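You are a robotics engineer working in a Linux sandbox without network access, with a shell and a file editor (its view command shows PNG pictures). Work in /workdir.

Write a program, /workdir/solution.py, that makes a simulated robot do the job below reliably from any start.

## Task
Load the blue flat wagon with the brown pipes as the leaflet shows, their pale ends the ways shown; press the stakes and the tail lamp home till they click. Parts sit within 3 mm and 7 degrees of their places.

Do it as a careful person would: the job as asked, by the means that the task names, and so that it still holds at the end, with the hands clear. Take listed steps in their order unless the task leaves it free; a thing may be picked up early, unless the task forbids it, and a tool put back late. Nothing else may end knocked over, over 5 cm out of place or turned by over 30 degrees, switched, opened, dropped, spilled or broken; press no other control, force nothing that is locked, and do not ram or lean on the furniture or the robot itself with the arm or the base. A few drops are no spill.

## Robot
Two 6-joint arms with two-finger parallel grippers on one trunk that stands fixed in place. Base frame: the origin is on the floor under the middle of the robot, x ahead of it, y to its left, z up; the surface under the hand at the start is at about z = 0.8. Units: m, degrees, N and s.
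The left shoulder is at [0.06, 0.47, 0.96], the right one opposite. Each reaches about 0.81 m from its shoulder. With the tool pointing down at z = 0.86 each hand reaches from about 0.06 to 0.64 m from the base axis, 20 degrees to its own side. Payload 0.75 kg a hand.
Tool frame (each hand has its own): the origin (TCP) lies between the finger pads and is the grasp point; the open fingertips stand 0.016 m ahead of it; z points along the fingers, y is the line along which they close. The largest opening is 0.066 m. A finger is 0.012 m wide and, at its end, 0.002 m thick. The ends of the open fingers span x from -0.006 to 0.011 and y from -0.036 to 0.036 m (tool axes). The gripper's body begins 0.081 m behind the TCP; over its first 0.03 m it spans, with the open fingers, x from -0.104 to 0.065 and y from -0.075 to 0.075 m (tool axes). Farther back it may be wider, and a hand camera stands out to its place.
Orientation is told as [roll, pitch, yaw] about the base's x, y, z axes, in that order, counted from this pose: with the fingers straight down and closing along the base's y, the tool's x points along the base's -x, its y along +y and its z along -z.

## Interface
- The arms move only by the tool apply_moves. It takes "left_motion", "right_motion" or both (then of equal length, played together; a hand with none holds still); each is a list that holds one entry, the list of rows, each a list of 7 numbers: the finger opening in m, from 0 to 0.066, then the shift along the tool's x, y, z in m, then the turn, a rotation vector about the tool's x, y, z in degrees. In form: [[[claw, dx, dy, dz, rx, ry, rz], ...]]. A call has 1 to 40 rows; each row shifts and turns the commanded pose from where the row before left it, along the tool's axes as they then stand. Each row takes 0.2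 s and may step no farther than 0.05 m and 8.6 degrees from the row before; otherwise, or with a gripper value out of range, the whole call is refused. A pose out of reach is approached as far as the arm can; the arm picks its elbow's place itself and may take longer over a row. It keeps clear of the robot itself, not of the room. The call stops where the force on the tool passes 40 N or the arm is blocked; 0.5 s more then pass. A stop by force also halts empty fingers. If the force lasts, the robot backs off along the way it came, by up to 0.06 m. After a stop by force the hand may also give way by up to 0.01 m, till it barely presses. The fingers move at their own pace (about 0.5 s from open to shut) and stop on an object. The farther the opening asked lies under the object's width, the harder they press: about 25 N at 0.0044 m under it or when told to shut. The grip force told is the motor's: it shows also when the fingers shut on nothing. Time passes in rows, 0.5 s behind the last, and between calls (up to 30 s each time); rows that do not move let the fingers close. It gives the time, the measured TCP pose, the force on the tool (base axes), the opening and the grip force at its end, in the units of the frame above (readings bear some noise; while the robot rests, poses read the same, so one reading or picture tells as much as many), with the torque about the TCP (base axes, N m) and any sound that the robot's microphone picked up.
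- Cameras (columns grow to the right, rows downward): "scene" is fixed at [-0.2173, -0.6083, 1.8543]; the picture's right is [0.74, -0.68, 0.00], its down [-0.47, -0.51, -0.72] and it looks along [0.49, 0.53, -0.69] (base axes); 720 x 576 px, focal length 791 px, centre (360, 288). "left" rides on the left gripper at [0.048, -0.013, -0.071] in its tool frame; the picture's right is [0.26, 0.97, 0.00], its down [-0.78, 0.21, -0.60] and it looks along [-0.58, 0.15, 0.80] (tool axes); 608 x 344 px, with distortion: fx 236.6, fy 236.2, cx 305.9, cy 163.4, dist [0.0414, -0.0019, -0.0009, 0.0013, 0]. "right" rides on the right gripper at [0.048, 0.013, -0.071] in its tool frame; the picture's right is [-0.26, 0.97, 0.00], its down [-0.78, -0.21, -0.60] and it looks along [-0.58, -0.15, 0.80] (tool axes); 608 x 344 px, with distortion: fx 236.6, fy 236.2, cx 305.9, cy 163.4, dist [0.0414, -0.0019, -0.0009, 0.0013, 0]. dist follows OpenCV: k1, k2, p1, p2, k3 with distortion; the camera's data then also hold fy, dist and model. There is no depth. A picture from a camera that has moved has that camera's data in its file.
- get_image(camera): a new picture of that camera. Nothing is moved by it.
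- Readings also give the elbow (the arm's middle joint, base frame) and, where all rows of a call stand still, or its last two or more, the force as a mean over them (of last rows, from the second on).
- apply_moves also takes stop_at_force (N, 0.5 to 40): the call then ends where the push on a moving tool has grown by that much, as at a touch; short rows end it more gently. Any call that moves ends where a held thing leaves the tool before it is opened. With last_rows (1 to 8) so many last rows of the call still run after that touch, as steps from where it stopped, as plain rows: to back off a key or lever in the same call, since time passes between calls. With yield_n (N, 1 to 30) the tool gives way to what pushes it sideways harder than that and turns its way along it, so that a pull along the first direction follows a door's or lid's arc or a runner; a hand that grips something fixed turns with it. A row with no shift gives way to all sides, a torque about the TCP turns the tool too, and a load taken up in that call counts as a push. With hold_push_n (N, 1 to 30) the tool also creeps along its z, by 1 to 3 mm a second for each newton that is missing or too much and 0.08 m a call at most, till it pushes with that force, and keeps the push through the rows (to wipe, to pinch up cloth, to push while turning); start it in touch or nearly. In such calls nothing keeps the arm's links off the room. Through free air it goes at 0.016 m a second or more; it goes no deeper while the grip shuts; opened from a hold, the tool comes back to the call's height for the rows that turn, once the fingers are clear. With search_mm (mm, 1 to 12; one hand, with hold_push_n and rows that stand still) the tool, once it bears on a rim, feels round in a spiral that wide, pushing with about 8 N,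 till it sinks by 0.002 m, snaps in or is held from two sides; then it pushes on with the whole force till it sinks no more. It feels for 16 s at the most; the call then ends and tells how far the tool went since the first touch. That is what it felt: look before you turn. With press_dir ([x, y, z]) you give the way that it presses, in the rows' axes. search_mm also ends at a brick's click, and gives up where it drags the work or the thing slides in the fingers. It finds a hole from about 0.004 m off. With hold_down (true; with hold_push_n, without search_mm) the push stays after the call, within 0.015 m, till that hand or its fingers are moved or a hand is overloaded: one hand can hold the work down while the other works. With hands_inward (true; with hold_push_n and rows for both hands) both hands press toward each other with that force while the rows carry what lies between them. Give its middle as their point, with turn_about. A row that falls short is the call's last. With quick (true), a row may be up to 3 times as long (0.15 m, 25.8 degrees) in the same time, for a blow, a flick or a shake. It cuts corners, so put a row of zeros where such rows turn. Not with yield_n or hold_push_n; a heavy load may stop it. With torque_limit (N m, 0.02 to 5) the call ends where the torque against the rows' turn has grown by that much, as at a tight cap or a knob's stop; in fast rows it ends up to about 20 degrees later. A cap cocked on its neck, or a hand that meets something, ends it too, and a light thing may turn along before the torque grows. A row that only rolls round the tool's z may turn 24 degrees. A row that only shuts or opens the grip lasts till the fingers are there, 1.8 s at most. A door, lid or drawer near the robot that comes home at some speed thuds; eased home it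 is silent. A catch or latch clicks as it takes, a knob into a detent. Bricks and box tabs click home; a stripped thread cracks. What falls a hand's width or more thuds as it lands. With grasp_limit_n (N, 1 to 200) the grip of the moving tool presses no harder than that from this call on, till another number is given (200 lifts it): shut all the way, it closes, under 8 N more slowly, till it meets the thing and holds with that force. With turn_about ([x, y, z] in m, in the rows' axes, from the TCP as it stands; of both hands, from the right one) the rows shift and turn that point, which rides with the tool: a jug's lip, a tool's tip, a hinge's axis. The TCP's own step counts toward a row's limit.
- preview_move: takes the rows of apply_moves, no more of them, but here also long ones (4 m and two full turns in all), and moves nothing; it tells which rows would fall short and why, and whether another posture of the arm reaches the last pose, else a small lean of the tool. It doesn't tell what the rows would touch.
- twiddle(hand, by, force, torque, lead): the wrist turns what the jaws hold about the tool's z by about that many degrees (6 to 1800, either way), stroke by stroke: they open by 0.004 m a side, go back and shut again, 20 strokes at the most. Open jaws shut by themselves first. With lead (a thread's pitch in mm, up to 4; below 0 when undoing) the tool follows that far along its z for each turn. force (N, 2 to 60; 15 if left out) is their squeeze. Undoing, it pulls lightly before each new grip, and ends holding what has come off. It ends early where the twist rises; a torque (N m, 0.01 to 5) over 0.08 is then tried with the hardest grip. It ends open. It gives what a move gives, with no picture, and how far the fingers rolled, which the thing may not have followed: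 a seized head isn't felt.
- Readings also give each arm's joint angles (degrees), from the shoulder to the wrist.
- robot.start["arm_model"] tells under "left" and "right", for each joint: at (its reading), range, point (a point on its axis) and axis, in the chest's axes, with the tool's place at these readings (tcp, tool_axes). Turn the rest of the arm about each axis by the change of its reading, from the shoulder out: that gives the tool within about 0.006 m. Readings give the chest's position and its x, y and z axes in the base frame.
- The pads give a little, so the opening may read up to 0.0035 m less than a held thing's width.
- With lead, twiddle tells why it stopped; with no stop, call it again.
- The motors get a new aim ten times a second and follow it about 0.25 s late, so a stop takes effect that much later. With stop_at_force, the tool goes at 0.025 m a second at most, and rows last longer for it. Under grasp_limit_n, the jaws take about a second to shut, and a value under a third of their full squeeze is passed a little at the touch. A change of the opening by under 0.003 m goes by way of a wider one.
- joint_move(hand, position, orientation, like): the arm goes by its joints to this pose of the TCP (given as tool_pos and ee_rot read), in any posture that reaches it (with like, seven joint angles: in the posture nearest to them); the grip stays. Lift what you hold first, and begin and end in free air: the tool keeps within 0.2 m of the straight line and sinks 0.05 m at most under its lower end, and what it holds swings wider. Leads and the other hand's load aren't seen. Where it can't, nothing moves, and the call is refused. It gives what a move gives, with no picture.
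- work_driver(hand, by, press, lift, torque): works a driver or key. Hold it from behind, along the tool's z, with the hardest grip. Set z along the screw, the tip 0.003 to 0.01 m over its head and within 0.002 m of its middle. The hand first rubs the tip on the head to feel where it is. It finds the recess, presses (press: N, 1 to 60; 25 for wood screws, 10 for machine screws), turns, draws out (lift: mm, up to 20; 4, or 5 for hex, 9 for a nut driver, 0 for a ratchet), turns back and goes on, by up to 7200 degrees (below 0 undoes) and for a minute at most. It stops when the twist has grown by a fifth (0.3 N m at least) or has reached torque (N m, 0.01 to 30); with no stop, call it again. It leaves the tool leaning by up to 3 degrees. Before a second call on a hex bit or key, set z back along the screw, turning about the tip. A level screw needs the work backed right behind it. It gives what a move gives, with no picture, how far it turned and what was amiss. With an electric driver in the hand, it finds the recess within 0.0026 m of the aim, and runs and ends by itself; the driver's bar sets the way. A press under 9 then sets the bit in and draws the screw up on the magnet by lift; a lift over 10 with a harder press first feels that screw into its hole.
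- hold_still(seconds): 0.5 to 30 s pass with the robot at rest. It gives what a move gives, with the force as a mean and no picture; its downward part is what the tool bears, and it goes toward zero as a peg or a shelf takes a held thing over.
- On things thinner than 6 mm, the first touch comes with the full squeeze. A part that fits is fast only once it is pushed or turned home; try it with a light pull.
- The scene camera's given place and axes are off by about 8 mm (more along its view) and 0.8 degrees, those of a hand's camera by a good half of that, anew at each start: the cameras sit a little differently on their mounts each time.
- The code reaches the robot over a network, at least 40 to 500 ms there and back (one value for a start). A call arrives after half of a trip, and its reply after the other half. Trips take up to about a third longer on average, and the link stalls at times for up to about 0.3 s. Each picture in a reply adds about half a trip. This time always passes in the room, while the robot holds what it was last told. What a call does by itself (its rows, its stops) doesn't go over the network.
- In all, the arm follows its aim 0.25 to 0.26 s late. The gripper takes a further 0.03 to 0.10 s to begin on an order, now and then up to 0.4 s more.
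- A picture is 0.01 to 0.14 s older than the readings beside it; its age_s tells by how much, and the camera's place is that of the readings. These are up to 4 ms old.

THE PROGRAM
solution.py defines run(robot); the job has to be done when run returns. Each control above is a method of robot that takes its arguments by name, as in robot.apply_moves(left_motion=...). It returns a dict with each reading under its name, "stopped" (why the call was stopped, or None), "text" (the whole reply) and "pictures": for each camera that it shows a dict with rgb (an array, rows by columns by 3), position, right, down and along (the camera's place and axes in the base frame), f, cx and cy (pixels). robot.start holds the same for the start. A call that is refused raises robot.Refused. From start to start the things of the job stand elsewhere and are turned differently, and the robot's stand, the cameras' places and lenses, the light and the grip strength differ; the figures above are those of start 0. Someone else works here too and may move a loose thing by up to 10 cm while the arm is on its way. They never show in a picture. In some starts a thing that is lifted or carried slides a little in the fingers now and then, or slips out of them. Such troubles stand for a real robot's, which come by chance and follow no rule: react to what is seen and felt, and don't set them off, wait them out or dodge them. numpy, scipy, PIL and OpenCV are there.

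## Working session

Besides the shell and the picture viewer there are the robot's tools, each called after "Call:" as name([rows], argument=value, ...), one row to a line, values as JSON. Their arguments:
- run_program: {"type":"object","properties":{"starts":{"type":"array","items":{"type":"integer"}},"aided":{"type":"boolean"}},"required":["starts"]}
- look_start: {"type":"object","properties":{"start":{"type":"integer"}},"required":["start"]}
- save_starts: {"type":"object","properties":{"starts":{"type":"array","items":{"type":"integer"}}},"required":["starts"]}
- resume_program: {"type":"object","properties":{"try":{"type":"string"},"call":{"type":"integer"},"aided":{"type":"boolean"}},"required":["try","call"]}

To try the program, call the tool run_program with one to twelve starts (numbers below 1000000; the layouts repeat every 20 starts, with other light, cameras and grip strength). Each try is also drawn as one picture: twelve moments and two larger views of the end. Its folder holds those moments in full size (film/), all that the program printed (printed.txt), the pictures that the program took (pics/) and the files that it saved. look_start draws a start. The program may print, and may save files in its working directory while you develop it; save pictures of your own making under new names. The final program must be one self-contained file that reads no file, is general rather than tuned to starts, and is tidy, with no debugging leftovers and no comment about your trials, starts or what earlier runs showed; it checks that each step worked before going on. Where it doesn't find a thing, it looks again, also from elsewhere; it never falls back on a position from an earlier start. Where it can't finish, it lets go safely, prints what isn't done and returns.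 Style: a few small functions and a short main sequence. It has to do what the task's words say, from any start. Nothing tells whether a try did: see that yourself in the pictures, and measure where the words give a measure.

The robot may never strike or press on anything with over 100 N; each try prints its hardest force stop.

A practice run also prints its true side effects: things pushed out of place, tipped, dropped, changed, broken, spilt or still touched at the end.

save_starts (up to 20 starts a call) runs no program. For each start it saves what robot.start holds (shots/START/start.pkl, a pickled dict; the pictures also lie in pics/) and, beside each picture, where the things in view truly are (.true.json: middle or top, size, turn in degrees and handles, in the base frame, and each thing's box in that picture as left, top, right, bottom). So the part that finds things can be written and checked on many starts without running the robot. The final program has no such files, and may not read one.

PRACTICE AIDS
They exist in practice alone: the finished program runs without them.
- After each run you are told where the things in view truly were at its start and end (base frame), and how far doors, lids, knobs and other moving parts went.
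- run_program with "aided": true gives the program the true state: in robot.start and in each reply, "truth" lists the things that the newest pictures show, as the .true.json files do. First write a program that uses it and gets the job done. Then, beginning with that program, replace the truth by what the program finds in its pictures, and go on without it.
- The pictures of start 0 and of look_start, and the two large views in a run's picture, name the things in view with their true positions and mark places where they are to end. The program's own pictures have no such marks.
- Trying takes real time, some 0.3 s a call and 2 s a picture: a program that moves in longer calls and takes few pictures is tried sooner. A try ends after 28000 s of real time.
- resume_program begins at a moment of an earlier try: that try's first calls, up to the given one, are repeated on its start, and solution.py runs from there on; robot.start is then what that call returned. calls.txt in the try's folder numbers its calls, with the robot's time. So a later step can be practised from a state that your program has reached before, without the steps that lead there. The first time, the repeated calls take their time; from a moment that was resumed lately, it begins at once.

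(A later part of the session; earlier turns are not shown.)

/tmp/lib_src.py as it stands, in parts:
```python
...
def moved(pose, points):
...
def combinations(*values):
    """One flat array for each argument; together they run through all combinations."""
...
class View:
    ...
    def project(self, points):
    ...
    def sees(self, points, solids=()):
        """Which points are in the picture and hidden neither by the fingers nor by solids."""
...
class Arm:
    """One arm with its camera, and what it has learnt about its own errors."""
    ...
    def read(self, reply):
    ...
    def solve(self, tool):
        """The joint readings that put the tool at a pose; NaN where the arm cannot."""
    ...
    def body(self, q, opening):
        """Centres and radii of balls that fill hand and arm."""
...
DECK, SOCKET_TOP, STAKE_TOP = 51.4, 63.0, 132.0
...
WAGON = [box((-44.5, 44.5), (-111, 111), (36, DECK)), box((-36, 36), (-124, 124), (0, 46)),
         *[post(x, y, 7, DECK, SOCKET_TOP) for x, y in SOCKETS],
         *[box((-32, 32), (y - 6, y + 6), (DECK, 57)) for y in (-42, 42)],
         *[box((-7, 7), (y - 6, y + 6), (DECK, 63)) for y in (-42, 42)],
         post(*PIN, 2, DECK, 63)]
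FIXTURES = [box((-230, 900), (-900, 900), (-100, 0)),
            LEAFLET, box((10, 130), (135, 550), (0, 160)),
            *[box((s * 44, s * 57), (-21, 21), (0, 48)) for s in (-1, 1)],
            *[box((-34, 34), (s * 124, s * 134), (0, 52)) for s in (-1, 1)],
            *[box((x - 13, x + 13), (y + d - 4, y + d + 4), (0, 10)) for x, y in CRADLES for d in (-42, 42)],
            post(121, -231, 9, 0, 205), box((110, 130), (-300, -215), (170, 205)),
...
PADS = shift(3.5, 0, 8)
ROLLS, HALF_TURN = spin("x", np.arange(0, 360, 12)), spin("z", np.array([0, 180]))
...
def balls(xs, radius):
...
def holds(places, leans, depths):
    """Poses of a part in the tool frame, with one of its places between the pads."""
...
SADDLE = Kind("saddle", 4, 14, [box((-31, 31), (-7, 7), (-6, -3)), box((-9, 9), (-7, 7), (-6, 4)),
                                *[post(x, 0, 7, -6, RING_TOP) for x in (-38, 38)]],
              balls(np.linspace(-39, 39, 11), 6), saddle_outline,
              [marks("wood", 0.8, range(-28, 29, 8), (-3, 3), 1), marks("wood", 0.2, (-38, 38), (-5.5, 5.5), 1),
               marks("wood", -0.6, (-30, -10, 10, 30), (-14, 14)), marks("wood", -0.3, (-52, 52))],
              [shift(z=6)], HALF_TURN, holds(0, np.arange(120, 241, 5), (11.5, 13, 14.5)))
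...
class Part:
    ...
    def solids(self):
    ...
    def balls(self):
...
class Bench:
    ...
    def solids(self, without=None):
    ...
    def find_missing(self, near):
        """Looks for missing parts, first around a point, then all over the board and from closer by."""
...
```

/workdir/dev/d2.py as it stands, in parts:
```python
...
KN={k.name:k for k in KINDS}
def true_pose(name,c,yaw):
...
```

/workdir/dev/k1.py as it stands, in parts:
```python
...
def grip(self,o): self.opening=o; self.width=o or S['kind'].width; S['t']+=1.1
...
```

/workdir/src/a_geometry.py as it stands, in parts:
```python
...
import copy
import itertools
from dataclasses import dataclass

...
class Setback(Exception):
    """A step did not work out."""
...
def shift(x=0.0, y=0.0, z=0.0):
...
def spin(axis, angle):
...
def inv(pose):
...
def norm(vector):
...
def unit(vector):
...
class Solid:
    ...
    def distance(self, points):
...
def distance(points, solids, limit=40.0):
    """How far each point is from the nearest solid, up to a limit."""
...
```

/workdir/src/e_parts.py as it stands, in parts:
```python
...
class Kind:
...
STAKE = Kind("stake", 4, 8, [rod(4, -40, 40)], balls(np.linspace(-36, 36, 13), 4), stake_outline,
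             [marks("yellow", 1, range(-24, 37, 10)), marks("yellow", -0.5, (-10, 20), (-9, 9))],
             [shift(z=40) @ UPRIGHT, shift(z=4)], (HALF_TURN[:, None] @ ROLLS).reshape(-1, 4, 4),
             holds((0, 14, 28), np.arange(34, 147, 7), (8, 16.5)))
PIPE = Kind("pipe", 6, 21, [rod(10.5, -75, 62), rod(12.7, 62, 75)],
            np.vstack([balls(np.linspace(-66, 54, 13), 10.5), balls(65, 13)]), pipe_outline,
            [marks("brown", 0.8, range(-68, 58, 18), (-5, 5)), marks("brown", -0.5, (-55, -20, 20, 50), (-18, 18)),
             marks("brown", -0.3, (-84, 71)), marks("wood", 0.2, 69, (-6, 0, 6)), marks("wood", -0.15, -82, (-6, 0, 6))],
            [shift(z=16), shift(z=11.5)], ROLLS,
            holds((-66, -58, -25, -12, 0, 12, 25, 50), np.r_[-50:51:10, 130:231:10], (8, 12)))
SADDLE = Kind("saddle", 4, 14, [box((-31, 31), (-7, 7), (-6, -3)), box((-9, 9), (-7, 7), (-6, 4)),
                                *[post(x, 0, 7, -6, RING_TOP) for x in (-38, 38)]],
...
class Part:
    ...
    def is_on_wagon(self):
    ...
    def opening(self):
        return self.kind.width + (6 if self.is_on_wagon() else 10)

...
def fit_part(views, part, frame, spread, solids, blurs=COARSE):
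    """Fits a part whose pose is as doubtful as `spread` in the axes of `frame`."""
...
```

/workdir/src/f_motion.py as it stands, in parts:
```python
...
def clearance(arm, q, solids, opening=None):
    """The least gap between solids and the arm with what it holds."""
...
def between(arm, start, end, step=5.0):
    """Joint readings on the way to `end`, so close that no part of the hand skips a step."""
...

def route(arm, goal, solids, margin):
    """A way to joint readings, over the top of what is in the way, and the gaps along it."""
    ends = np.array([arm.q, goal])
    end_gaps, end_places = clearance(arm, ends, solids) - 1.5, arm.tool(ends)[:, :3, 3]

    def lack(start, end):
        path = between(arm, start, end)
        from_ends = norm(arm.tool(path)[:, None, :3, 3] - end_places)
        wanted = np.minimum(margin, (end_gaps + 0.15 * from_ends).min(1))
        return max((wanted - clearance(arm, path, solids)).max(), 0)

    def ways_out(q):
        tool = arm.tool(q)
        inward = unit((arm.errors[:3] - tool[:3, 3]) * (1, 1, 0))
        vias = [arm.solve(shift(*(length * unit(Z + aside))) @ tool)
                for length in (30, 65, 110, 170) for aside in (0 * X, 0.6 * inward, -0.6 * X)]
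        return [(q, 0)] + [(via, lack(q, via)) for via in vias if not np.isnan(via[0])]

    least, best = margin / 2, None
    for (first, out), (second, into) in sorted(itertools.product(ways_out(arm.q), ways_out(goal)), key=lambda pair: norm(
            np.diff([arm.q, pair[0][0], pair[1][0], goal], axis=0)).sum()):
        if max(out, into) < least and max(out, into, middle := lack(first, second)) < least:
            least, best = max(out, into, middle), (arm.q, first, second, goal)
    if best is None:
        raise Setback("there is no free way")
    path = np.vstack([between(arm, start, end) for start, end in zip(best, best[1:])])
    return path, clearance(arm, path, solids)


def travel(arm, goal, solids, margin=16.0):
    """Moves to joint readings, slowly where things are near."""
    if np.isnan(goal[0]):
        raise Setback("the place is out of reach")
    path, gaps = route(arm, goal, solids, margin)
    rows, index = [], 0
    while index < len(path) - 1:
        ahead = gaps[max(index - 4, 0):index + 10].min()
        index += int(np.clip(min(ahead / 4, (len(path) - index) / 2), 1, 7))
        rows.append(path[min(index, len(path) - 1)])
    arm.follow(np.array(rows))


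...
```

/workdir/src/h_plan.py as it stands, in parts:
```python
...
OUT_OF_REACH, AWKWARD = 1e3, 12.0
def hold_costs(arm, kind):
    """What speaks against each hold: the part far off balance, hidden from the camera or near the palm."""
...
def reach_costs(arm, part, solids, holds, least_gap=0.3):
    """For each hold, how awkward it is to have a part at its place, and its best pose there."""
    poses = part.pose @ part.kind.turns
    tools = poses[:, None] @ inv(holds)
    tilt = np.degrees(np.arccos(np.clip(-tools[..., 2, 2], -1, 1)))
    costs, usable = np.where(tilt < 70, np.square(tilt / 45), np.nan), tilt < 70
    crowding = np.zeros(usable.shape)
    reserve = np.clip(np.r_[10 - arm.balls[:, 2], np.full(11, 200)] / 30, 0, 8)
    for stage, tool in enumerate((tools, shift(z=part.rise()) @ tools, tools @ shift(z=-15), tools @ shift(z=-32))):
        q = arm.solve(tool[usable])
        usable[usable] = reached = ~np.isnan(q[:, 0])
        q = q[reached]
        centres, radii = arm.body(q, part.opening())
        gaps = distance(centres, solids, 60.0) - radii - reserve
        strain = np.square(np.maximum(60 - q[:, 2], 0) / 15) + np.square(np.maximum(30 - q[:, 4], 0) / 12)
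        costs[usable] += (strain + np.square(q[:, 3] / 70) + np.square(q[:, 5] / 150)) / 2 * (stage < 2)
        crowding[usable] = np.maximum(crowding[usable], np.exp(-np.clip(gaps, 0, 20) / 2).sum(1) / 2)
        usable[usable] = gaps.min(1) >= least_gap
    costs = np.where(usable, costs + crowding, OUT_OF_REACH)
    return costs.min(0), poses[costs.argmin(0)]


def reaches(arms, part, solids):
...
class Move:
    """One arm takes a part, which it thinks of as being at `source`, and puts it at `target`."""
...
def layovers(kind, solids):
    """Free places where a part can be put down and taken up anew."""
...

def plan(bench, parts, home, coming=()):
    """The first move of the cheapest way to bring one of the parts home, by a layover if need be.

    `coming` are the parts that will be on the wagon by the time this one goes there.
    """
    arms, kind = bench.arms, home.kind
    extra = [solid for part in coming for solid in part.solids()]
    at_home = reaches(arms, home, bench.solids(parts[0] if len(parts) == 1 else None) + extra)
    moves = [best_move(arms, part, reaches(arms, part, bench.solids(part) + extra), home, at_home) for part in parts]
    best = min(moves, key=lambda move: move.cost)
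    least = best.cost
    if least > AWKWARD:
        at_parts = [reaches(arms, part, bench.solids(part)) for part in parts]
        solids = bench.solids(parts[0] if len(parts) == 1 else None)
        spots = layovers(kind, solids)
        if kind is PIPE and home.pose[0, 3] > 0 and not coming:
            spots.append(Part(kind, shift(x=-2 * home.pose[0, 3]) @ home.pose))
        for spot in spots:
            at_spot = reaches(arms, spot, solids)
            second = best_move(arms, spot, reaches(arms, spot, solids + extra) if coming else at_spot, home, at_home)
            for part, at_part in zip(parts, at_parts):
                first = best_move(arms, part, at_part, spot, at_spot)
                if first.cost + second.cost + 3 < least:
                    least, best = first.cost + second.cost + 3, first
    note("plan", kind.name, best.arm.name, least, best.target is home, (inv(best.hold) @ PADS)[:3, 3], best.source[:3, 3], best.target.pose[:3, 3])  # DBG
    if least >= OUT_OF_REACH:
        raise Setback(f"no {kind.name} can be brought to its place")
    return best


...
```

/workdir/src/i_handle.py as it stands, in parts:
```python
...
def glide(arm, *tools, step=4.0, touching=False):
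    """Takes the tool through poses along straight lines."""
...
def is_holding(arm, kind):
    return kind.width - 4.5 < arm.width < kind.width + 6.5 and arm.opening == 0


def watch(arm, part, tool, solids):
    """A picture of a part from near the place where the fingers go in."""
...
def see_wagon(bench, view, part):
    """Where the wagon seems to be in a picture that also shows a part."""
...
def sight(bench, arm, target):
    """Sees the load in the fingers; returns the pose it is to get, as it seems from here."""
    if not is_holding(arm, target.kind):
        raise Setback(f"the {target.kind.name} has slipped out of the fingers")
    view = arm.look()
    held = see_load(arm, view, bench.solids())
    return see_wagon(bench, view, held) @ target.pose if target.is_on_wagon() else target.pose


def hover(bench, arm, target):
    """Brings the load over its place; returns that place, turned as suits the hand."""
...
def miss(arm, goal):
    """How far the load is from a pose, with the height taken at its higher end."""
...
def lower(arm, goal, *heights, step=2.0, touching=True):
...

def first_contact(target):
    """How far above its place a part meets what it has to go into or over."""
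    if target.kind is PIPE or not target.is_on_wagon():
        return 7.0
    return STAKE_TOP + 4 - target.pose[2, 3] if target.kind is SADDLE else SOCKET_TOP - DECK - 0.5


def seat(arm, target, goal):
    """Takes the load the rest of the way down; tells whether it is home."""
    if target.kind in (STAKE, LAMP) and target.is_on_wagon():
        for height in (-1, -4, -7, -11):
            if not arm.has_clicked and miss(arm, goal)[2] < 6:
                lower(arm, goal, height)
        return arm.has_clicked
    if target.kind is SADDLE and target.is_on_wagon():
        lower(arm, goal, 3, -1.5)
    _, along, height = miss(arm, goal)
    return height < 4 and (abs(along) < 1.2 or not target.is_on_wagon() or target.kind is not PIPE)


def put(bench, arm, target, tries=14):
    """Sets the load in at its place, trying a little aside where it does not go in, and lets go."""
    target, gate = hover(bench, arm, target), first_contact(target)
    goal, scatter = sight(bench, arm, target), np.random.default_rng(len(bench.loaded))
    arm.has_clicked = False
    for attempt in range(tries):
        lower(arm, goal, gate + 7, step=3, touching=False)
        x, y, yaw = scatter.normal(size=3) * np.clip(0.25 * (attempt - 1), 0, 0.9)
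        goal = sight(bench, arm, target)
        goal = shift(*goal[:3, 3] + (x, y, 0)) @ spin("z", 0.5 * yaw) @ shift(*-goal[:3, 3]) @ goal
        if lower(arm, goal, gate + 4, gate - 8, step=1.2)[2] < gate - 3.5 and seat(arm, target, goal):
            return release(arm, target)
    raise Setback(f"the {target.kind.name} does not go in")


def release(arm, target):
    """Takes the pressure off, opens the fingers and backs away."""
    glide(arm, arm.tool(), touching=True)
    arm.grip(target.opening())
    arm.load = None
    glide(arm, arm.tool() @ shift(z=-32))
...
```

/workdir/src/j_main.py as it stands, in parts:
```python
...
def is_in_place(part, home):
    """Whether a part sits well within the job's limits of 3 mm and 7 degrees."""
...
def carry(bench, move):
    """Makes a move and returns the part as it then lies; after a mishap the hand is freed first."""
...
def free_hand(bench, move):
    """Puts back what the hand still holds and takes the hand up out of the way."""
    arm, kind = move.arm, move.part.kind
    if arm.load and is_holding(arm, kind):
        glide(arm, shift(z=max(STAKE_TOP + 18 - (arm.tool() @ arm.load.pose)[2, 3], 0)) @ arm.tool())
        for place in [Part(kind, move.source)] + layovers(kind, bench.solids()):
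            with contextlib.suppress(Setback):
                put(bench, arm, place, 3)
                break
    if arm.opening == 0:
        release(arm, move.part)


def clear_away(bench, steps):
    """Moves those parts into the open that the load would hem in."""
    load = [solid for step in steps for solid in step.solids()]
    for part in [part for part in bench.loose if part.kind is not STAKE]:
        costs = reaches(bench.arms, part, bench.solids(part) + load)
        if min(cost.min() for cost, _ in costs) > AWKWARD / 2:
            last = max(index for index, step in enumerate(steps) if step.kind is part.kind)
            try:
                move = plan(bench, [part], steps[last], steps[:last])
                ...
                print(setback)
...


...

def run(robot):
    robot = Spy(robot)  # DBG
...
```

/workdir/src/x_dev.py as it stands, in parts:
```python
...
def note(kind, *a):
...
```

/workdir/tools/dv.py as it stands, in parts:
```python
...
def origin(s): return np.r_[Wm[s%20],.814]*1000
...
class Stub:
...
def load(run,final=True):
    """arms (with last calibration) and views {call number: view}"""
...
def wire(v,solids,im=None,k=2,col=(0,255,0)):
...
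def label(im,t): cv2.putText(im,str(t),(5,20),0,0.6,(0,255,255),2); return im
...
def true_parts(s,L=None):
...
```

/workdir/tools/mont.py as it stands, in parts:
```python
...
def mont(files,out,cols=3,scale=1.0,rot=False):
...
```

```bash
cd /workdir; python - <<'E'
p='/workdir/src/f_motion.py'; s=open(p).read()
a=s.index('def route('); b=s.index('def travel(')
s=s[:a]+'''def route(arm, goal, solids, margin):
    """A way to joint readings, over or round what is in the way, and the gaps along it."""
    ends = np.array([arm.q, goal])
    end_gaps, end_places = np.maximum(clearance(arm, ends, solids) - 1.5, -20), arm.tool(ends)[:, :3, 3]

    @functools.cache
    def lack(start, end):
        path = between(arm, np.array(start), np.array(end))
        from_ends = norm(arm.tool(path)[:, None, :3, 3] - end_places)
        wanted = np.minimum(margin, (end_gaps + 0.15 * from_ends).min(1))
        return max(((wanted - clearance(arm, path, solids)) / np.maximum(wanted, 2)).max(), 0)

    def ways_out(q, slants):
        tool = arm.tool(q)
        ways = [Z, -tool[:3, 2]] + [Z + slant * aside for slant in slants for aside in spin("z", np.arange(0, 360, 60))[:, :3, 0]]
        vias = arm.solve(shift(*np.concatenate([length * unit(np.array(ways)) for length in (30, 65, 110, 170)]).T) @ tool)
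        vias = vias[~np.isnan(vias[:, 0])]
        return [tuple(via) for via in (q, *vias[clearance(arm, vias, solids) > margin / 2])]

    least, best = 0.6, None
    for slants in ((), (0.6, 2)):
        pairs = itertools.product([tuple(arm.q)], ways_out(arm.q, slants), ways_out(goal, slants), [tuple(goal)])
        for way in sorted(pairs, key=lambda way: norm(np.diff(way, axis=0)).sum()):
            if least > 0.1 and lack.cache_info().currsize < 260 and all(lack(*way[k:k + 2]) < least for k in (0, 2, 1)):
                least, best = max(lack(*way[k:k + 2]) for k in range(3)), np.array(way)
    if best is None:
        raise Setback("there is no free way")
    path = np.vstack([between(arm, start, end) for start, end in zip(best, best[1:])])
    return path, clearance(arm, path, solids)


'''+s[b:]
open(p,'w').write(s)
p='/workdir/src/a_geometry.py'; s=open(p).read()
s=s.replace("import itertools\n","import functools\nimport itertools\n")
open(p,'w').write(s)
E
cat > dev/p3.py <<'E'
import sys; sys.path.insert(0,'/workdir/tools'); sys.path.insert(0,'/workdir/dev')
from d2 import *
def best(arms,part,solids,H,T,opening):
    out=(-99,)
    for arm in arms:
        tools=(part.pose@T)[:,None]@inv(H); idx=np.argwhere(np.ones(tools.shape[:2],bool)); tools=tools.reshape(-1,4,4)
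        q=arm.solve(np.stack([tools,tools@shift(z=-15),tools@shift(z=-32),shift(z=24)@tools]))
        u=~np.isnan(q).any((0,2))&(tools[:,2,2]<-0.34)
        if not u.any(): continue
        c,r=arm.body(q[:,u],opening); g=(distance(c,solids,40.)-r-np.clip(np.r_[10-arm.balls[:,2],np.full(11,200)]/30,0,8))
        gm=g.min((0,2)); b=gm.argmax()
        if gm[b]>out[0]: out=(gm[b],arm.name[0],g[:,b].min(0).argmin(),(inv(H[idx[u][b,1]])@PADS)[0,3])
    return '%.1f%s/b%d/s%.0f'%out if len(out)>1 else 'none'
L=np.arange(120,241,10)
ring=np.concatenate([shift(3.5,0,13)@spin('y',L)@spin('z',y)@shift(x=-p) for p in(-38,38) for y in(-45,-30,-15,15,30,45)])
rolls=(HALF_TURN[:,None]@spin('x',np.array([-20,-10,0,10,20]))).reshape(-1,4,4)
for s in range(20):
    arms=[Arm(Stub(s),h) for h in('left','right')]
    for a in arms: a.errors[:3]=a.shoulder-origin(s)
    parts=[Part(KN[n],true_pose(n,c,y)) for n,c,y,t in true_parts(s)]
    for p in parts:
        sol=FIXTURES+WAGON+[x for o in parts if o is not p for x in o.solids()]
        x,y=p.pose[:2,3]
        if p.kind is SADDLE and x>-90:
            print(s,'(%.0f,%.0f)'%(x,y),'base',best(arms,p,sol,holds(0,L,(13,14.5)),HALF_TURN,24),'ends',best(arms,p,sol,holds((-38,38),L,(13,14.5)),HALF_TURN,24),'ends20',best(arms,p,sol,holds((-38,38),L,(13,14.5)),HALF_TURN,20),
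              'ring',best(arms,p,sol,ring,HALF_TURN,22),'roll',best(arms,p,sol,holds((-38,0,38),L,(14.5,16)),rolls,22),flush=True)
E
python dev/p3.py
```

```text
0 (76,17) base -10.0l/b40/s-1 ends -8.7l/b93/s-36 ends20 -8.7l/b93/s-36 ring -8.7l/b93/s-37 roll -8.7l/b93/s-36
0 (52,-84) base -23.2l/b86/s3 ends -9.5r/b46/s41 ends20 -8.9r/b52/s41 ring -10.1r/b49/s-40 roll -8.7r/b93/s42
1 (-89,39) base -8.7l/b93/s2 ends -8.7l/b93/s-36 ends20 -8.7l/b93/s-36 ring -8.7l/b93/s-37 roll -8.7l/b93/s-40
1 (86,-45) base -21.8r/b84/s-5 ends -17.6r/b59/s-41 ends20 -15.8r/b57/s-41 ring -13.9r/b77/s41 roll -8.7l/b93/s-38
4 (-88,-60) base -8.7l/b93/s3 ends -8.7l/b93/s-35 ends20 -8.7l/b93/s-35 ring -8.7l/b93/s-35 roll -8.7l/b93/s-34
6 (73,-78) base -16.9l/b58/s-2 ends -19.0l/b46/s-40 ends20 -19.0l/b46/s-40 ring -15.3l/b50/s-39 roll -12.4l/b52/s-4
7 (85,-6) base -50.9l/b97/s-4 ends -42.1l/b97/s-41 ends20 -42.1l/b97/s-41 ring -12.3l/b58/s37 roll -8.7l/b93/s-38
8 (-63,64) base -11.7l/b49/s0 ends -10.8l/b83/s-37 ends20 -10.0l/b58/s36 ring -8.7l/b93/s-39 roll -8.7l/b93/s-36
8 (86,-5) base -12.7l/b52/s-2 ends -12.9l/b84/s36 ends20 -12.9l/b84/s36 ring -8.7l/b93/s-37 roll -8.7l/b93/s36
9 (-56,-83) base -11.7l/b49/s0 ends -8.7r/b93/s-40 ends20 -8.7r/b93/s-39 ring -8.7l/b93/s-36 roll -8.7l/b93/s-35
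10 (77,-5) base -9.3l/b72/s1 ends -13.7l/b83/s-38 ends20 -12.2l/b49/s-36 ring -8.7l/b93/s37 roll -8.7l/b93/s37
12 (85,-101) base -19.7l/b86/s3 ends -20.0l/b43/s40 ends20 -19.4l/b43/s40 ring -15.9r/b88/s-36 roll -12.7l/b46/s-41
13 (-89,47) base -8.7l/b93/s2 ends -8.7l/b93/s-36 ends20 -8.7l/b93/s-36 ring -8.7l/b93/s-36 roll -8.7l/b93/s-34
14 (73,-93) base -9.7l/b52/s-1 ends -8.7l/b93/s-36 ends20 -8.7l/b93/s-36 ring -8.7l/b93/s-37 roll -8.7l/b93/s-36
16 (-88,58) base -8.7l/b93/s1 ends -8.7l/b93/s-36 ends20 -8.7l/b93/s-36 ring -8.7l/b93/s-37 roll -8.7l/b93/s-37
17 (-86,67) base -8.7l/b93/s1 ends -8.7l/b93/s-37 ends20 -8.7l/b93/s-37 ring -8.7l/b93/s-37 roll -8.7l/b93/s-38
19 (72,-70) base -8.7l/b93/s1 ends -8.7l/b93/s-36 ends20 -8.7l/b93/s-36 ring -8.7l/b93/s-36 roll -8.7l/b93/s-36
```

```bash
cd /workdir; python - <<'E'
import sys; sys.path.insert(0,'/workdir/tools')
from dv import *
ims=[]
for run,ns in (('008_start0',None),('008_start8',None),('008_start13',None)):
    A,V,N=load(run)
    s=int(run.split('start')[1]); T=[c for n,c,y,t in true_parts(s) if c[0]>40 and (n=='saddle' or s==13 and c[0]>80)]
    sc=sorted(V,key=lambda n:-sum(V[n].sees(c[None]+5*Z,WAGON)[0]/norm(V[n].pose[:3,3]-c) for c in T))
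    for n in sc[:2]:
        ims.append(label(V[n].rgb[:,:,::-1].copy(),run[4:]+' %d'%n))
mont(ims,'/tmp/a.png',2)
E
```

```text
(no output)
```

```bash
cd /workdir; sed -i 's/distance(c,solids,40.)/distance(c,solids,60.)/' dev/p3.py; python dev/p3.py
```

```text
0 (76,17) base -10.0l/b40/s-1 ends -7.9l/b55/s-36 ends20 -7.2l/b55/s-36 ring -1.8l/b67/s-37 roll -6.4l/b55/s-35
0 (52,-84) base -23.2l/b86/s3 ends -9.5r/b46/s41 ends20 -8.9r/b52/s41 ring -10.1r/b49/s-40 roll -8.5r/b46/s42
1 (-89,39) base 4.2l/b0/s0 ends 4.2l/b0/s-38 ends20 4.2l/b0/s-38 ring 2.7l/b0/s-38 roll 5.7l/b0/s0
1 (86,-45) base -21.8r/b84/s-5 ends -17.6r/b59/s-41 ends20 -15.8r/b57/s-41 ring -13.9r/b77/s41 roll -3.2l/b54/s-39
4 (-88,-60) base 4.2l/b0/s0 ends 4.2r/b0/s38 ends20 4.2r/b0/s38 ring 2.7r/b0/s-38 roll 5.7l/b0/s38
6 (73,-78) base -16.9l/b58/s-2 ends -19.0l/b46/s-40 ends20 -19.0l/b46/s-40 ring -15.3l/b50/s-39 roll -12.4l/b52/s-4
7 (85,-6) base -50.9l/b97/s-4 ends -42.1l/b97/s-41 ends20 -42.1l/b97/s-41 ring -12.3l/b58/s37 roll -6.8l/b54/s-39
8 (-63,64) base -11.7l/b49/s0 ends -10.8l/b83/s-37 ends20 -10.0l/b58/s36 ring 1.2l/b53/s-37 roll 0.8l/b52/s0
8 (86,-5) base -12.7l/b52/s-2 ends -12.9l/b84/s36 ends20 -12.9l/b84/s36 ring 1.5l/b0/s-37 roll -2.8l/b64/s35
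9 (-56,-83) base -11.7l/b49/s0 ends -6.3r/b42/s-42 ends20 -4.4r/b48/s-42 ring 1.0r/b0/s40 roll 0.7l/b0/s39
10 (77,-5) base -9.3l/b72/s1 ends -13.7l/b83/s-38 ends20 -12.2l/b49/s-36 ring 1.7l/b97/s-38 roll -3.4l/b48/s-38
12 (85,-101) base -19.7l/b86/s3 ends -20.0l/b43/s40 ends20 -19.4l/b43/s40 ring -15.9r/b88/s-36 roll -12.7l/b46/s-41
13 (-89,47) base 4.2l/b0/s0 ends 3.5l/b0/s-37 ends20 3.5l/b0/s-37 ring 2.7l/b0/s38 roll 5.7l/b0/s0
14 (73,-93) base -9.7l/b52/s-1 ends -0.6l/b61/s-36 ends20 0.6l/b61/s-36 ring 1.5l/b1/s-37 roll 0.3l/b55/s-35
16 (-88,58) base -0.2l/b55/s1 ends 3.3l/b70/s-37 ends20 2.4l/b70/s-37 ring 2.7l/b0/s38 roll 3.5l/b1/s38
17 (-86,67) base 4.2l/b0/s0 ends 4.2l/b0/s-38 ends20 4.2l/b0/s-38 ring 2.7l/b0/s38 roll 5.7l/b0/s0
19 (72,-70) base -8.5l/b64/s-1 ends -5.3l/b58/s36 ends20 -3.5l/b55/s-36 ring -2.5r/b78/s-40 roll -3.9r/b64/s42
```

View /tmp/a.png

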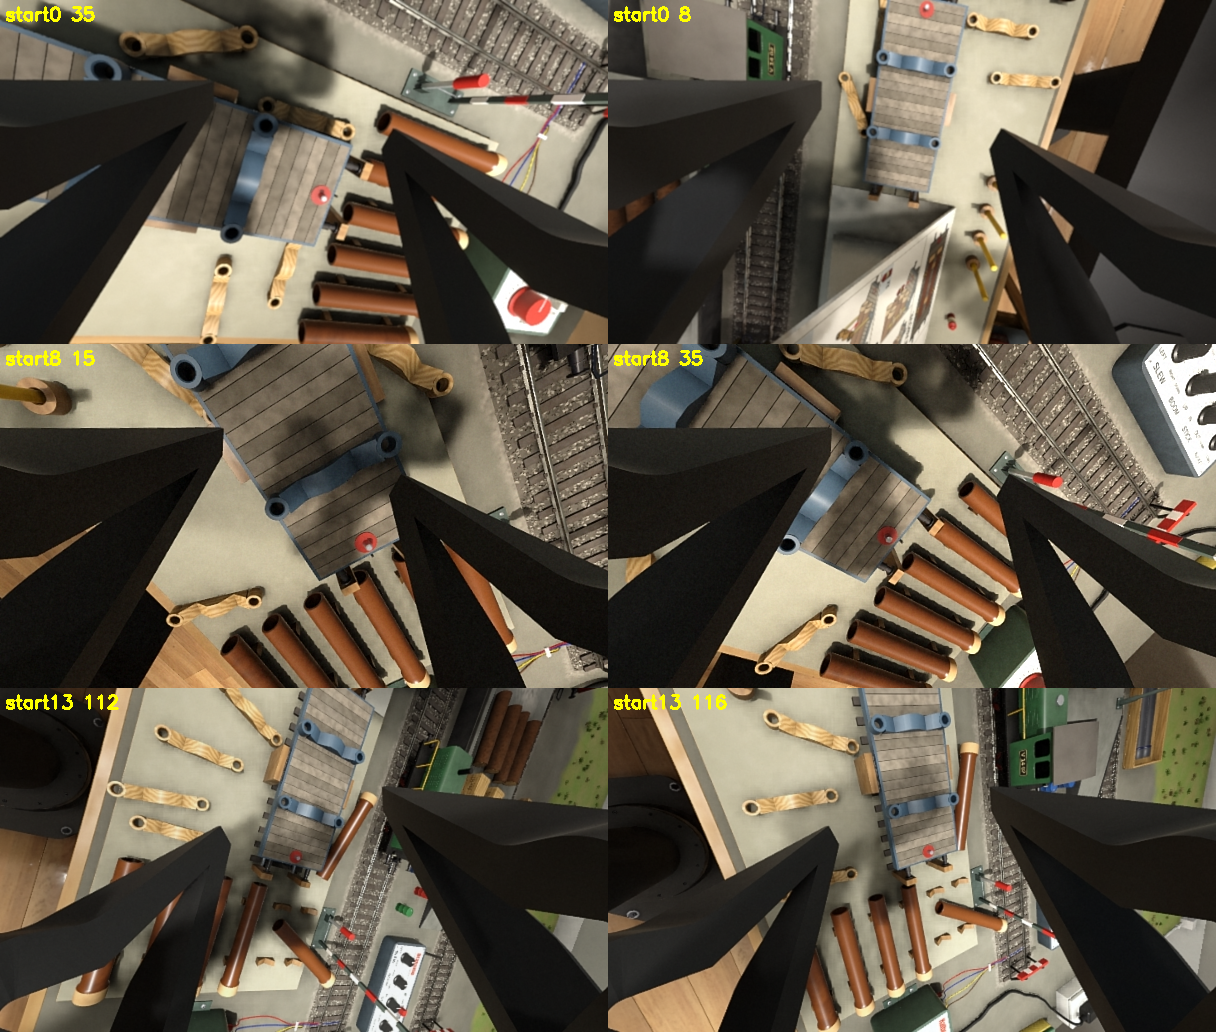

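```bash
cd /workdir; python - <<'E'
import sys; sys.path.insert(0,'/workdir/tools')
from dv import *
ims=[]
for run,n,c,h in (('008_start13',112,(60,-190,30),(150,100)),('008_start13',116,(60,-190,30),(150,100)),('008_start0',35,(40,-130,30),(150,100)),('008_start8',35,(70,-130,30),(150,100))):
    A,V,N=load(run); v=V[n]; k=2.1
    im=wire(v,FIXTURES[1:]+WAGON[:2],None,k); u=v.project(np.array(c,float)); x=int(np.clip(u[0]-h[0],0,608-2*h[0])*k); y=int(np.clip(u[1]-h[1],0,344-2*h[1])*k)
    ims.append(im[y:y+int(2*h[1]*k),x:x+int(2*h[0]*k)])
mont(ims,'/tmp/a.png',2)
# list the views that see the wagon's -y end from the side
for run in sorted(os.listdir('runs')):
    if not run.startswith(('008','009','01')): continue
    A,V,N=load(run); P=np.array([(22,-128,40),(-22,-128,40.)])
    print(run,[(n,int(norm(v.pose[:3,3]-P[0])),v.pose[:3,3].round().astype(int).tolist()) for n,v in V.items() if v.sees(P+(0,0,14),WAGON).all() and norm(v.pose[:3,3]-P[0])<170][:5])
E
```

```text
008_start0 []
008_start11 []
008_start13 []
008_start5 []
008_start8 []
009_start13 []
010_start3 []
011_start3 []
011_start4 []
012_start3 []
012_start4 []
```

View /tmp/a.png

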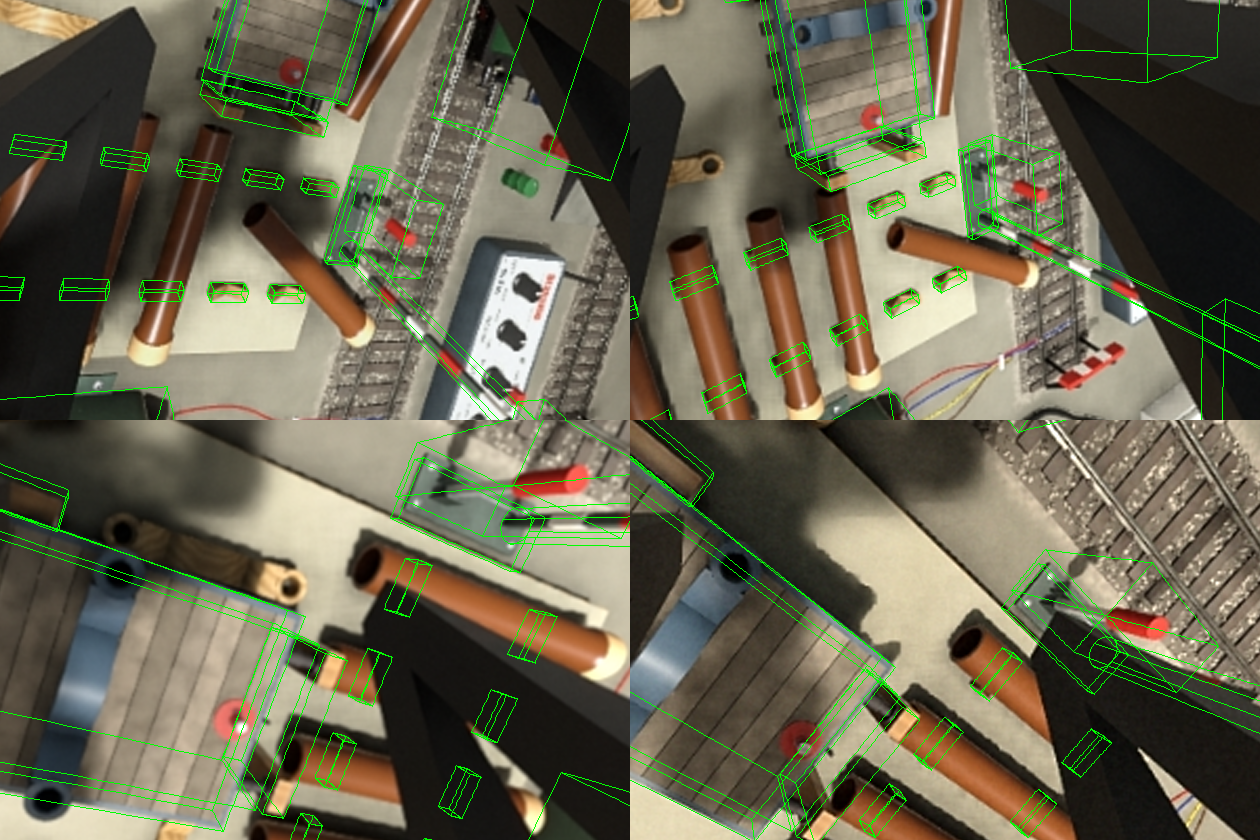

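```bash
cd /workdir; cat > dev/p4.py <<'E'
import sys; sys.path.insert(0,'/workdir/tools'); sys.path.insert(0,'/workdir/dev')
from d2 import *
def family(places,yaws,rolls,leans,opening):
    p,y,r,l,f=combinations(places,yaws,rolls,leans,(0,180))
    T=shift(x=p)@spin('z',y+f)@spin('x',r)@spin('y',180+l)@shift(-3.6+2.5*np.sin(np.radians(l))*0,0,-13)
    tips=np.array([(x,s*(opening/2+1),16) for x in(-1.1,8.4) for s in(-1,1)])
    low=moved(T,tips)[...,2].min(1); T=shift(z=-4-low)@T
    return T,np.c_[p,y,r,l]
def best(arms,part,solids,T,P,opening):
    res=[]
    for arm in arms:
        tools=part.pose@T
        q=arm.solve(np.stack([tools,tools@shift(z=-15),tools@shift(z=-32),shift(z=24)@tools]))
        u=~np.isnan(q).any((0,2))&(tools[:,2,2]<-0.34)
        if not u.any(): continue
        c,r=arm.body(q[:,u],opening); g=(distance(c,solids[1:],60.)-r-np.clip(np.r_[10-arm.balls[:,2],np.full(11,200)]/30,0,8))
        g=np.minimum(g,c[...,2]-r+3)
        gm=g.min((0,2)); res+=[(gm[b],arm.name[0],g[:,b].min(0).argmin(),*P[u][b],q[0,u][b,2]) for b in range(len(gm))]
    if not res: return 'none'
    ok=[r for r in res if r[0]>0.5]
    r=min(ok,key=lambda r:abs(r[4])/30+(r[5]/12)**2) if ok else max(res)
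    return '%d: %.1f%s b%d p%.0f y%.0f r%.0f l%.0f q%.0f'%(len(ok),*r)
for s in (0,1,6,7,8,9,10,12,14,19):
    arms=[Arm(Stub(s),h) for h in('left','right')]
    for a in arms: a.errors[:3]=a.shoulder-origin(s)
    parts=[Part(KN[n],true_pose(n,c,y)) for n,c,y,t in true_parts(s)]
    for p in parts:
        sol=FIXTURES+WAGON+[x for o in parts if o is not p for x in o.solids()]
        x,y=p.pose[:2,3]
        if p.kind is SADDLE and x>-70:
            print(s,'(%.0f,%.0f)'%(x,y),'|',best(arms,p,sol,*family((-38,38),np.arange(-60,61,10),(0,),np.arange(-60,61,5),21),21),'|',best(arms,p,sol,*family((-38,38),np.arange(-60,61,10),(-20,-10,0,10,20),np.arange(-60,61,10),21),21),flush=True)
E
export OMP_NUM_THREADS=1 OPENBLAS_NUM_THREADS=1; python dev/p4.py
```

```text
0 (76,17) | 0: -3.6l b67 p-38 y50 r0 l20 q38 | 0: -1.4l b58 p-38 y50 r-10 l-20 q44
0 (52,-84) | 0: -9.6r b52 p-38 y0 r0 l30 q34 | 0: -2.8r b31 p-38 y40 r-20 l-20 q33
1 (86,-45) | 0: -4.2l b78 p-38 y60 r0 l20 q37 | 1: 0.7l b60 p-38 y-50 r20 l10 q44
6 (73,-78) | 0: -14.8l b50 p38 y50 r0 l-20 q37 | 4: 2.5r b71 p-38 y-60 r-10 l-30 q35
7 (85,-6) | 0: -1.0l b52 p38 y60 r0 l-10 q32 | 0: -0.4l b66 p38 y-60 r10 l10 q47
8 (-63,64) | 20: 2.4l b79 p-38 y-30 r0 l-40 q83 | 47: 2.4l b79 p-38 y-30 r0 l-40 q83
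8 (86,-5) | 1: 1.9l b86 p38 y50 r0 l20 q31 | 10: 1.9l b86 p38 y50 r0 l20 q31
9 (-56,-83) | 31: 1.9r b46 p-38 y-30 r0 l-35 q100 | 184: 1.1r b48 p-38 y-30 r0 l-30 q95
10 (77,-5) | 6: 1.4l b60 p38 y-30 r0 l5 q43 | 4: 1.6l b97 p38 y-40 r0 l0 q42
12 (85,-101) | 0: -2.7r b60 p38 y60 r0 l-35 q36 | 0: -3.1r b84 p38 y60 r0 l-40 q47
14 (73,-93) | 2: 3.7l b61 p-38 y40 r0 l20 q41 | 16: 3.7l b61 p-38 y40 r0 l20 q41
19 (72,-70) | 0: -2.2l b84 p-38 y60 r0 l-15 q40 | 2: 0.7l b54 p-38 y-60 r20 l-20 q45
```

```bash
cd /workdir; python - <<'E'
p='src/h_plan.py'; s=open(p).read()
s=s.replace("np.exp(-np.clip(gaps, 0, 20) / 2)","np.exp(-np.minimum(gaps, 20) / 2)")
s=s.replace('''def plan(bench, parts, home, coming=()):''','''def ring_holds():
    """Slanting holds on a saddle's ring, with the fingertips just off the board, and how unsure each is."""
    yaw, roll, lean, flip = combinations(range(-60, 61, 10), range(-25, 26, 5), range(-45, 46, 5), (0, 180))
    tools = shift(x=38) @ spin("z", yaw + flip) @ spin("x", roll) @ spin("y", 180 + lean) @ shift(-3.6, 0, -13)
    tips = np.stack(combinations((-1.1, 8.4), (-11, 11), 16), -1)
    tools = shift(z=-4 - moved(tools, tips)[..., 2].min(1)) @ tools
    return inv(tools), np.square(yaw / 30) + np.square(roll / 9)


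def dig_out(bench, part):
    """The best move into the open for a part that is hemmed in, brushing its neighbours if need be."""
    solids, moves = bench.solids(part), []
    for arm in bench.arms:
        holds, doubts = ring_holds() if part.kind is SADDLE else (part.kind.holds, hold_costs(arm, part.kind))
        picks, sources = reach_costs(arm, part, solids, holds, -4.0)
        good = np.argsort(picks + doubts)[:20]
        for spot in layovers(part.kind, solids):
            costs = (picks + doubts)[good] + reach_costs(arm, spot, solids, holds[good])[0]
            best = good[costs.argmin()]
            moves.append(Move(costs.min(), arm, part, holds[best], sources[best], spot))
    return moves


def plan(bench, parts, home, coming=()):''')
s=s.replace('''    note("plan",''','''    if least >= OUT_OF_REACH:
        best = min([best] + [move for part in parts for move in dig_out(bench, part)], key=lambda move: move.cost)
        least = best.cost
    note("plan",''')
s=s.replace("best.target.pose[:3, 3])  # DBG","best.target.pose[:3, 3], inv(best.hold)[:3, 1])  # DBG")
open(p,'w').write(s)

p='src/e_parts.py'; s=open(p).read()
s=s.replace('''        return self.kind.width + (6 if self.is_on_wagon() else 10)''','''        return self.kind.width + (6 if self.is_on_wagon() or self.kind is SADDLE else 9)''')
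s=s.replace('SADDLE = Kind("saddle", 4, 14,','SADDLE = Kind("saddle", 4, 14.5,')
open(p,'w').write(s)

p='src/i_handle.py'; s=open(p).read()
s=s.replace('''    return see_wagon(bench, view, held) @ target.pose if target.is_on_wagon() else target.pose
''','''    return see_wagon(bench, view, held) @ target.pose
''')
a=s.index('def first_contact(')
s=s[:a]+'''def first_contact(target):
    """How far above its place on the wagon a part meets what it has to go into or over."""
    return {PIPE: 7.0, SADDLE: STAKE_TOP + 4 - target.pose[2, 3]}.get(target.kind, SOCKET_TOP - DECK - 0.5)


def seat(arm, goal):
    """Takes the load the rest of the way down; tells whether it is home."""
    if arm.load.kind is PIPE:
        return abs(miss(arm, goal)[1]) < 1.2
    if arm.load.kind is SADDLE:
        return lower(arm, goal, 3, -1.5)[2] < 4
    for height in (-1, -4, -7, -11):
        if not arm.has_clicked and miss(arm, goal)[2] < 7.5:
            lower(arm, goal, height)
    return arm.has_clicked


def set_in(bench, arm, target):
    """Sets the load in at its place on the wagon, trying a little aside where it does not go in."""
    gate, scatter = first_contact(target), np.random.default_rng(len(bench.loaded))
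    goal, arm.has_clicked = sight(bench, arm, target), False
    for attempt in range(14):
        lower(arm, goal, gate + 7, step=3, touching=False)
        x, y, yaw = scatter.normal(size=3) * np.clip(0.25 * (attempt - 1), 0, 0.9)
        goal = sight(bench, arm, target)
        goal = shift(*goal[:3, 3] + (x, y, 0)) @ spin("z", 0.5 * yaw) @ shift(*-goal[:3, 3]) @ goal
        if lower(arm, goal, gate + 4, gate - 8, step=1.2)[2] < gate - 3.5 and seat(arm, goal):
            return
    raise Setback(f"the {target.kind.name} does not go in")


def put(bench, arm, target):
    """Puts the load down and lets go of it."""
    target = hover(bench, arm, target)
    if target.is_on_wagon():
        set_in(bench, arm, target)
    else:
        lower(arm, target.pose, 10, -0.5)
    release(arm, target)


def release(arm, target):
    """Takes the pressure off, opens the fingers and backs away."""
    glide(arm, arm.tool(), touching=True)
    arm.grip(target.opening())
    arm.load = None
    glide(arm, arm.tool() @ shift(z=-32))


def inspect(bench, arm, target):
    """The part that was just put down as the camera finds it, or None if it is not there."""
    try:
        view = watch(arm, target, arm.tool() @ shift(z=32), bench.solids())
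    except Setback:
        return target
    arm.grip(target.opening())
    fit = fit_part([view], target, shift(*target.pose[:3, 3]), (1.5, 3, 1.5, 1.5, 1.5, 1.5), bench.solids())
    wagon = see_wagon(bench, view, Part(target.kind, fit.pose)) if target.is_on_wagon() else np.eye(4)
    seen = inv(wagon) @ fit.pose
    note("inspect", target.kind.name, (seen - target.pose)[:3, 3], (seen - target.pose)[:3, 0] * 57, fit.share, fit.seen)  # DBG
    if target.is_on_wagon():
        return Part(target.kind, seen) if fit.share > 0.4 and fit.seen > 0.25 else target
    return Part(target.kind, seen) if fit.share > 0.4 else None

'''
s=s.replace("kind.width + 6.5 and","kind.width + 7 and")
open(p,'w').write(s)

p='src/j_main.py'; s=open(p).read()
s=s.replace("put(bench, arm, place, 3)","put(bench, arm, place)")
a=s.index('def clear_away('); b=s.index('def run(')
s=s[:a]+'''def hemmed_in(bench, steps):
    """The loose parts that would be hard to take once the wagon is loaded."""
    load = [solid for step in steps for solid in step.solids()]
    return [part for part in bench.loose if part.kind is not STAKE
            and min(costs.min() for costs, _ in reaches(bench.arms, part, bench.solids(part) + load)) > AWKWARD / 2]


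def clear_away(bench, steps):
    """Moves parts that the load would hem in into the open."""
    waiting = hemmed_in(bench, steps)
    for _ in range(16):
        if not waiting:
            break
        part, others = waiting.pop(0), list(bench.loose)
        last = max(index for index, step in enumerate(steps) if step.kind is part.kind)
        try:
            move = plan(bench, [part], steps[last], steps[:last])
            if move.target is not steps[last]:
                bench.loose += filter(None, [carry(bench, move)])
        except Setback as setback:
            print(setback)
            note("SETBACK", str(setback))  # DBG
        bench.find_missing(part.pose[:3, 3])
        waiting += [part for part in hemmed_in(bench, steps) if part not in others]


def bring_home(bench, home):
    """Brings a part to its place on the wagon, however many moves that takes."""
    last_seen = home.pose[:3, 3]
    for _ in range(8):
        bench.find_missing(last_seen)
        parts = [part for part in bench.loose if part.kind is home.kind]
        if not parts:
            raise Setback(f"no {home.kind.name} is to be found")
        move = plan(bench, [part for part in parts if part.is_on_wagon()][:1] or parts, home)
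        last_seen = move.source[:3, 3]
        try:
            part = carry(bench, move)
        except Setback as setback:
            print(setback)
            note("SETBACK", str(setback))  # DBG
            continue
        if move.target is home and is_in_place(part, home):
            return bench.loaded.append(home)
        bench.loose += filter(None, [part])
    raise Setback(f"a {home.kind.name} could not be put in place")


'''+s[b:]
open(p,'w').write(s)
E
export OMP_NUM_THREADS=1 OPENBLAS_NUM_THREADS=1; cd dev; sed -i "s/\[:700\]/[:420]/" k1.py; (python k1.py 0 4 6 12 19 > /tmp/k1a.txt 2>&1 &  python k1.py 3 8 13 1 7 > /tmp/k1b.txt 2>&1; wait); cat /tmp/k1a.txt /tmp/k1b.txt
```

```text
0 36s sim556 n59 sa~ l 9 s37|sa~ r 18 s41|//|st l 1 s0|st l 0 s-0|st l 0 s-0|st l 0 s0|pi l 7 s24|pi l 4 s-66|sa l 4 s-3|sa l 3 s-1|pi r 6 s-67|(seen 0.38)|(seen 0.38)|pi r 5 s-1|sa l 4 s-3|sa l 3 s-1|pi r 6 s3|!!there is no free way|pi r 6 s14|END no pipe is to be found
4 25s sim475 n55 //|st l 1 s0|st l 0 s-0|st l 0 s-0|st l 0 s0|pi l 7 s24|pi l 4 s-66|sa l 4 s-3|sa l 3 s-1|pi r 6 s-67|(seen 0.38)|(seen 0.38)|pi r 5 s-1|sa l 4 s-3|sa l 4 s-3|pi r 6 s3|!!there is no free way|pi r 6 s14|END no pipe is to be found
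6 29s sim519 n57 sa~ r 10 s39|//|st l 1 s0|st l 0 s-0|st l 0 s-0|st l 0 s0|pi l 7 s24|pi l 4 s-66|sa l 4 s-3|sa l 6 s-1|pi r 6 s-67|(seen 0.37)|(seen 0.38)|pi r 5 s-1|sa l 4 s-3|sa l 3 s-1|pi r 6 s3|!!there is no free way|pi r 6 s14|END no pipe is to be found
12 23s sim403 n47 sa~ r 13 s36|!!the place is out of reach|//|st l 1 s0|st l 0 s-0|st l 0 s-0|st l 0 s0|pi l 7 s24|pi l 4 s-66|sa l 4 s-3|sa l 3 s-1|pi r 6 s-67|(seen 0.37)|(seen 0.37)|pi r 5 s-1|sa l 4 s-3|END no saddle is to be found
19 38s sim364 n46 sa~ r 7 s41|!!there is no room to look at the saddle|//|st l 0 s0|st l 0 s0|st l 0 s0|st l 0 s0|pi l 1 s0|pi l 2 s0|sa l 3 s-1|sa l 3 s-1|pi l 4 s-1|pi l 3 s0|sa l 3 s-2|sa~ r 6 s41|!!there is no room to look at the saddle|sa~ r 6 s41|!!there is no room to look at the saddle|sa~ r 6 s41|!!there is no room to look at the saddle|sa~ r 6 s41|!!there is no room to look at the saddle|sa~ r 6 s41|!!there is no room to look
3 29s sim438 n49 sa~ l 9 s0|//|st l 1 s-0|st l 0 s0|st l 0 s0|st l 0 s0|pi l 4 s-1|pi l 3 s-66|sa l 4 s-2|!!there is no free way|sa l 4 s-2|sa l 3 s-1|pi r 5 s-66|(seen 0.37)|(seen 0.37)|pi r 4 s-0|sa l 4 s-2|END no saddle is to be found
8 38s sim589 n65 sa~ l 4 s36|sa~ l 7 s36|//|st l 1 s0|st l 0 s-0|st l 0 s0|st l 0 s0|pi l 2 s12|pi l 2 s0|sa l 3 s-2|sa l 3 s-1|pi l 4 s-1|pi l 4 s-1|sa l 3 s-2|sa l 3 s-1|pi l 6 s23|pi~ r 8 s1|pi l 1 s0|la l 4 s4|!!there is no free way|END no lamp is to be found
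13 59s sim300 n27 sa~ l 10 s0|pi l 1001 s-0|!!no pipe can be brought to its place|//|st l 2 s0|st l 2 s0|st l 1 s0|st l 0 s0|pi~ l 11 s-2|!!there is no free way|pi~ l 12 s-14|!!there is no free way|pi~ l 12 s-15|!!there is no free way|pi~ l 15 s-59|!!the place is out of reach|pi~ r 5 s-26|pi~ l 11 s-2|!!there is no free way|pi~ r 1000 s0|END no pipe can be brought to its place
1 30s sim517 n57 sa~ l 10 s39|//|st l 1 s0|st l 0 s-0|st l 0 s-0|st l 0 s0|pi l 7 s24|pi l 4 s-66|sa l 4 s-3|sa l 4 s2|pi r 6 s-67|(seen 0.38)|(seen 0.39)|pi r 5 s-1|sa l 6 s-3|sa l 3 s-2|pi r 6 s3|!!there is no free way|pi r 6 s14|END no pipe is to be found
7 34s sim534 n64 sa~ l 9 s38|//|st l 1 s0|st l 0 s-0|st l 0 s-0|st l 0 s0|pi l 7 s24|pi l 4 s-66|sa l 4 s-3|sa l 4 s-1|pi r 6 s-67|(seen 0.37)|(seen 0.37)|pi r 5 s-1|sa l 4 s-3|sa l 3 s-1|pi r 6 s14|pi r 5 s2|la r 7 s4
```

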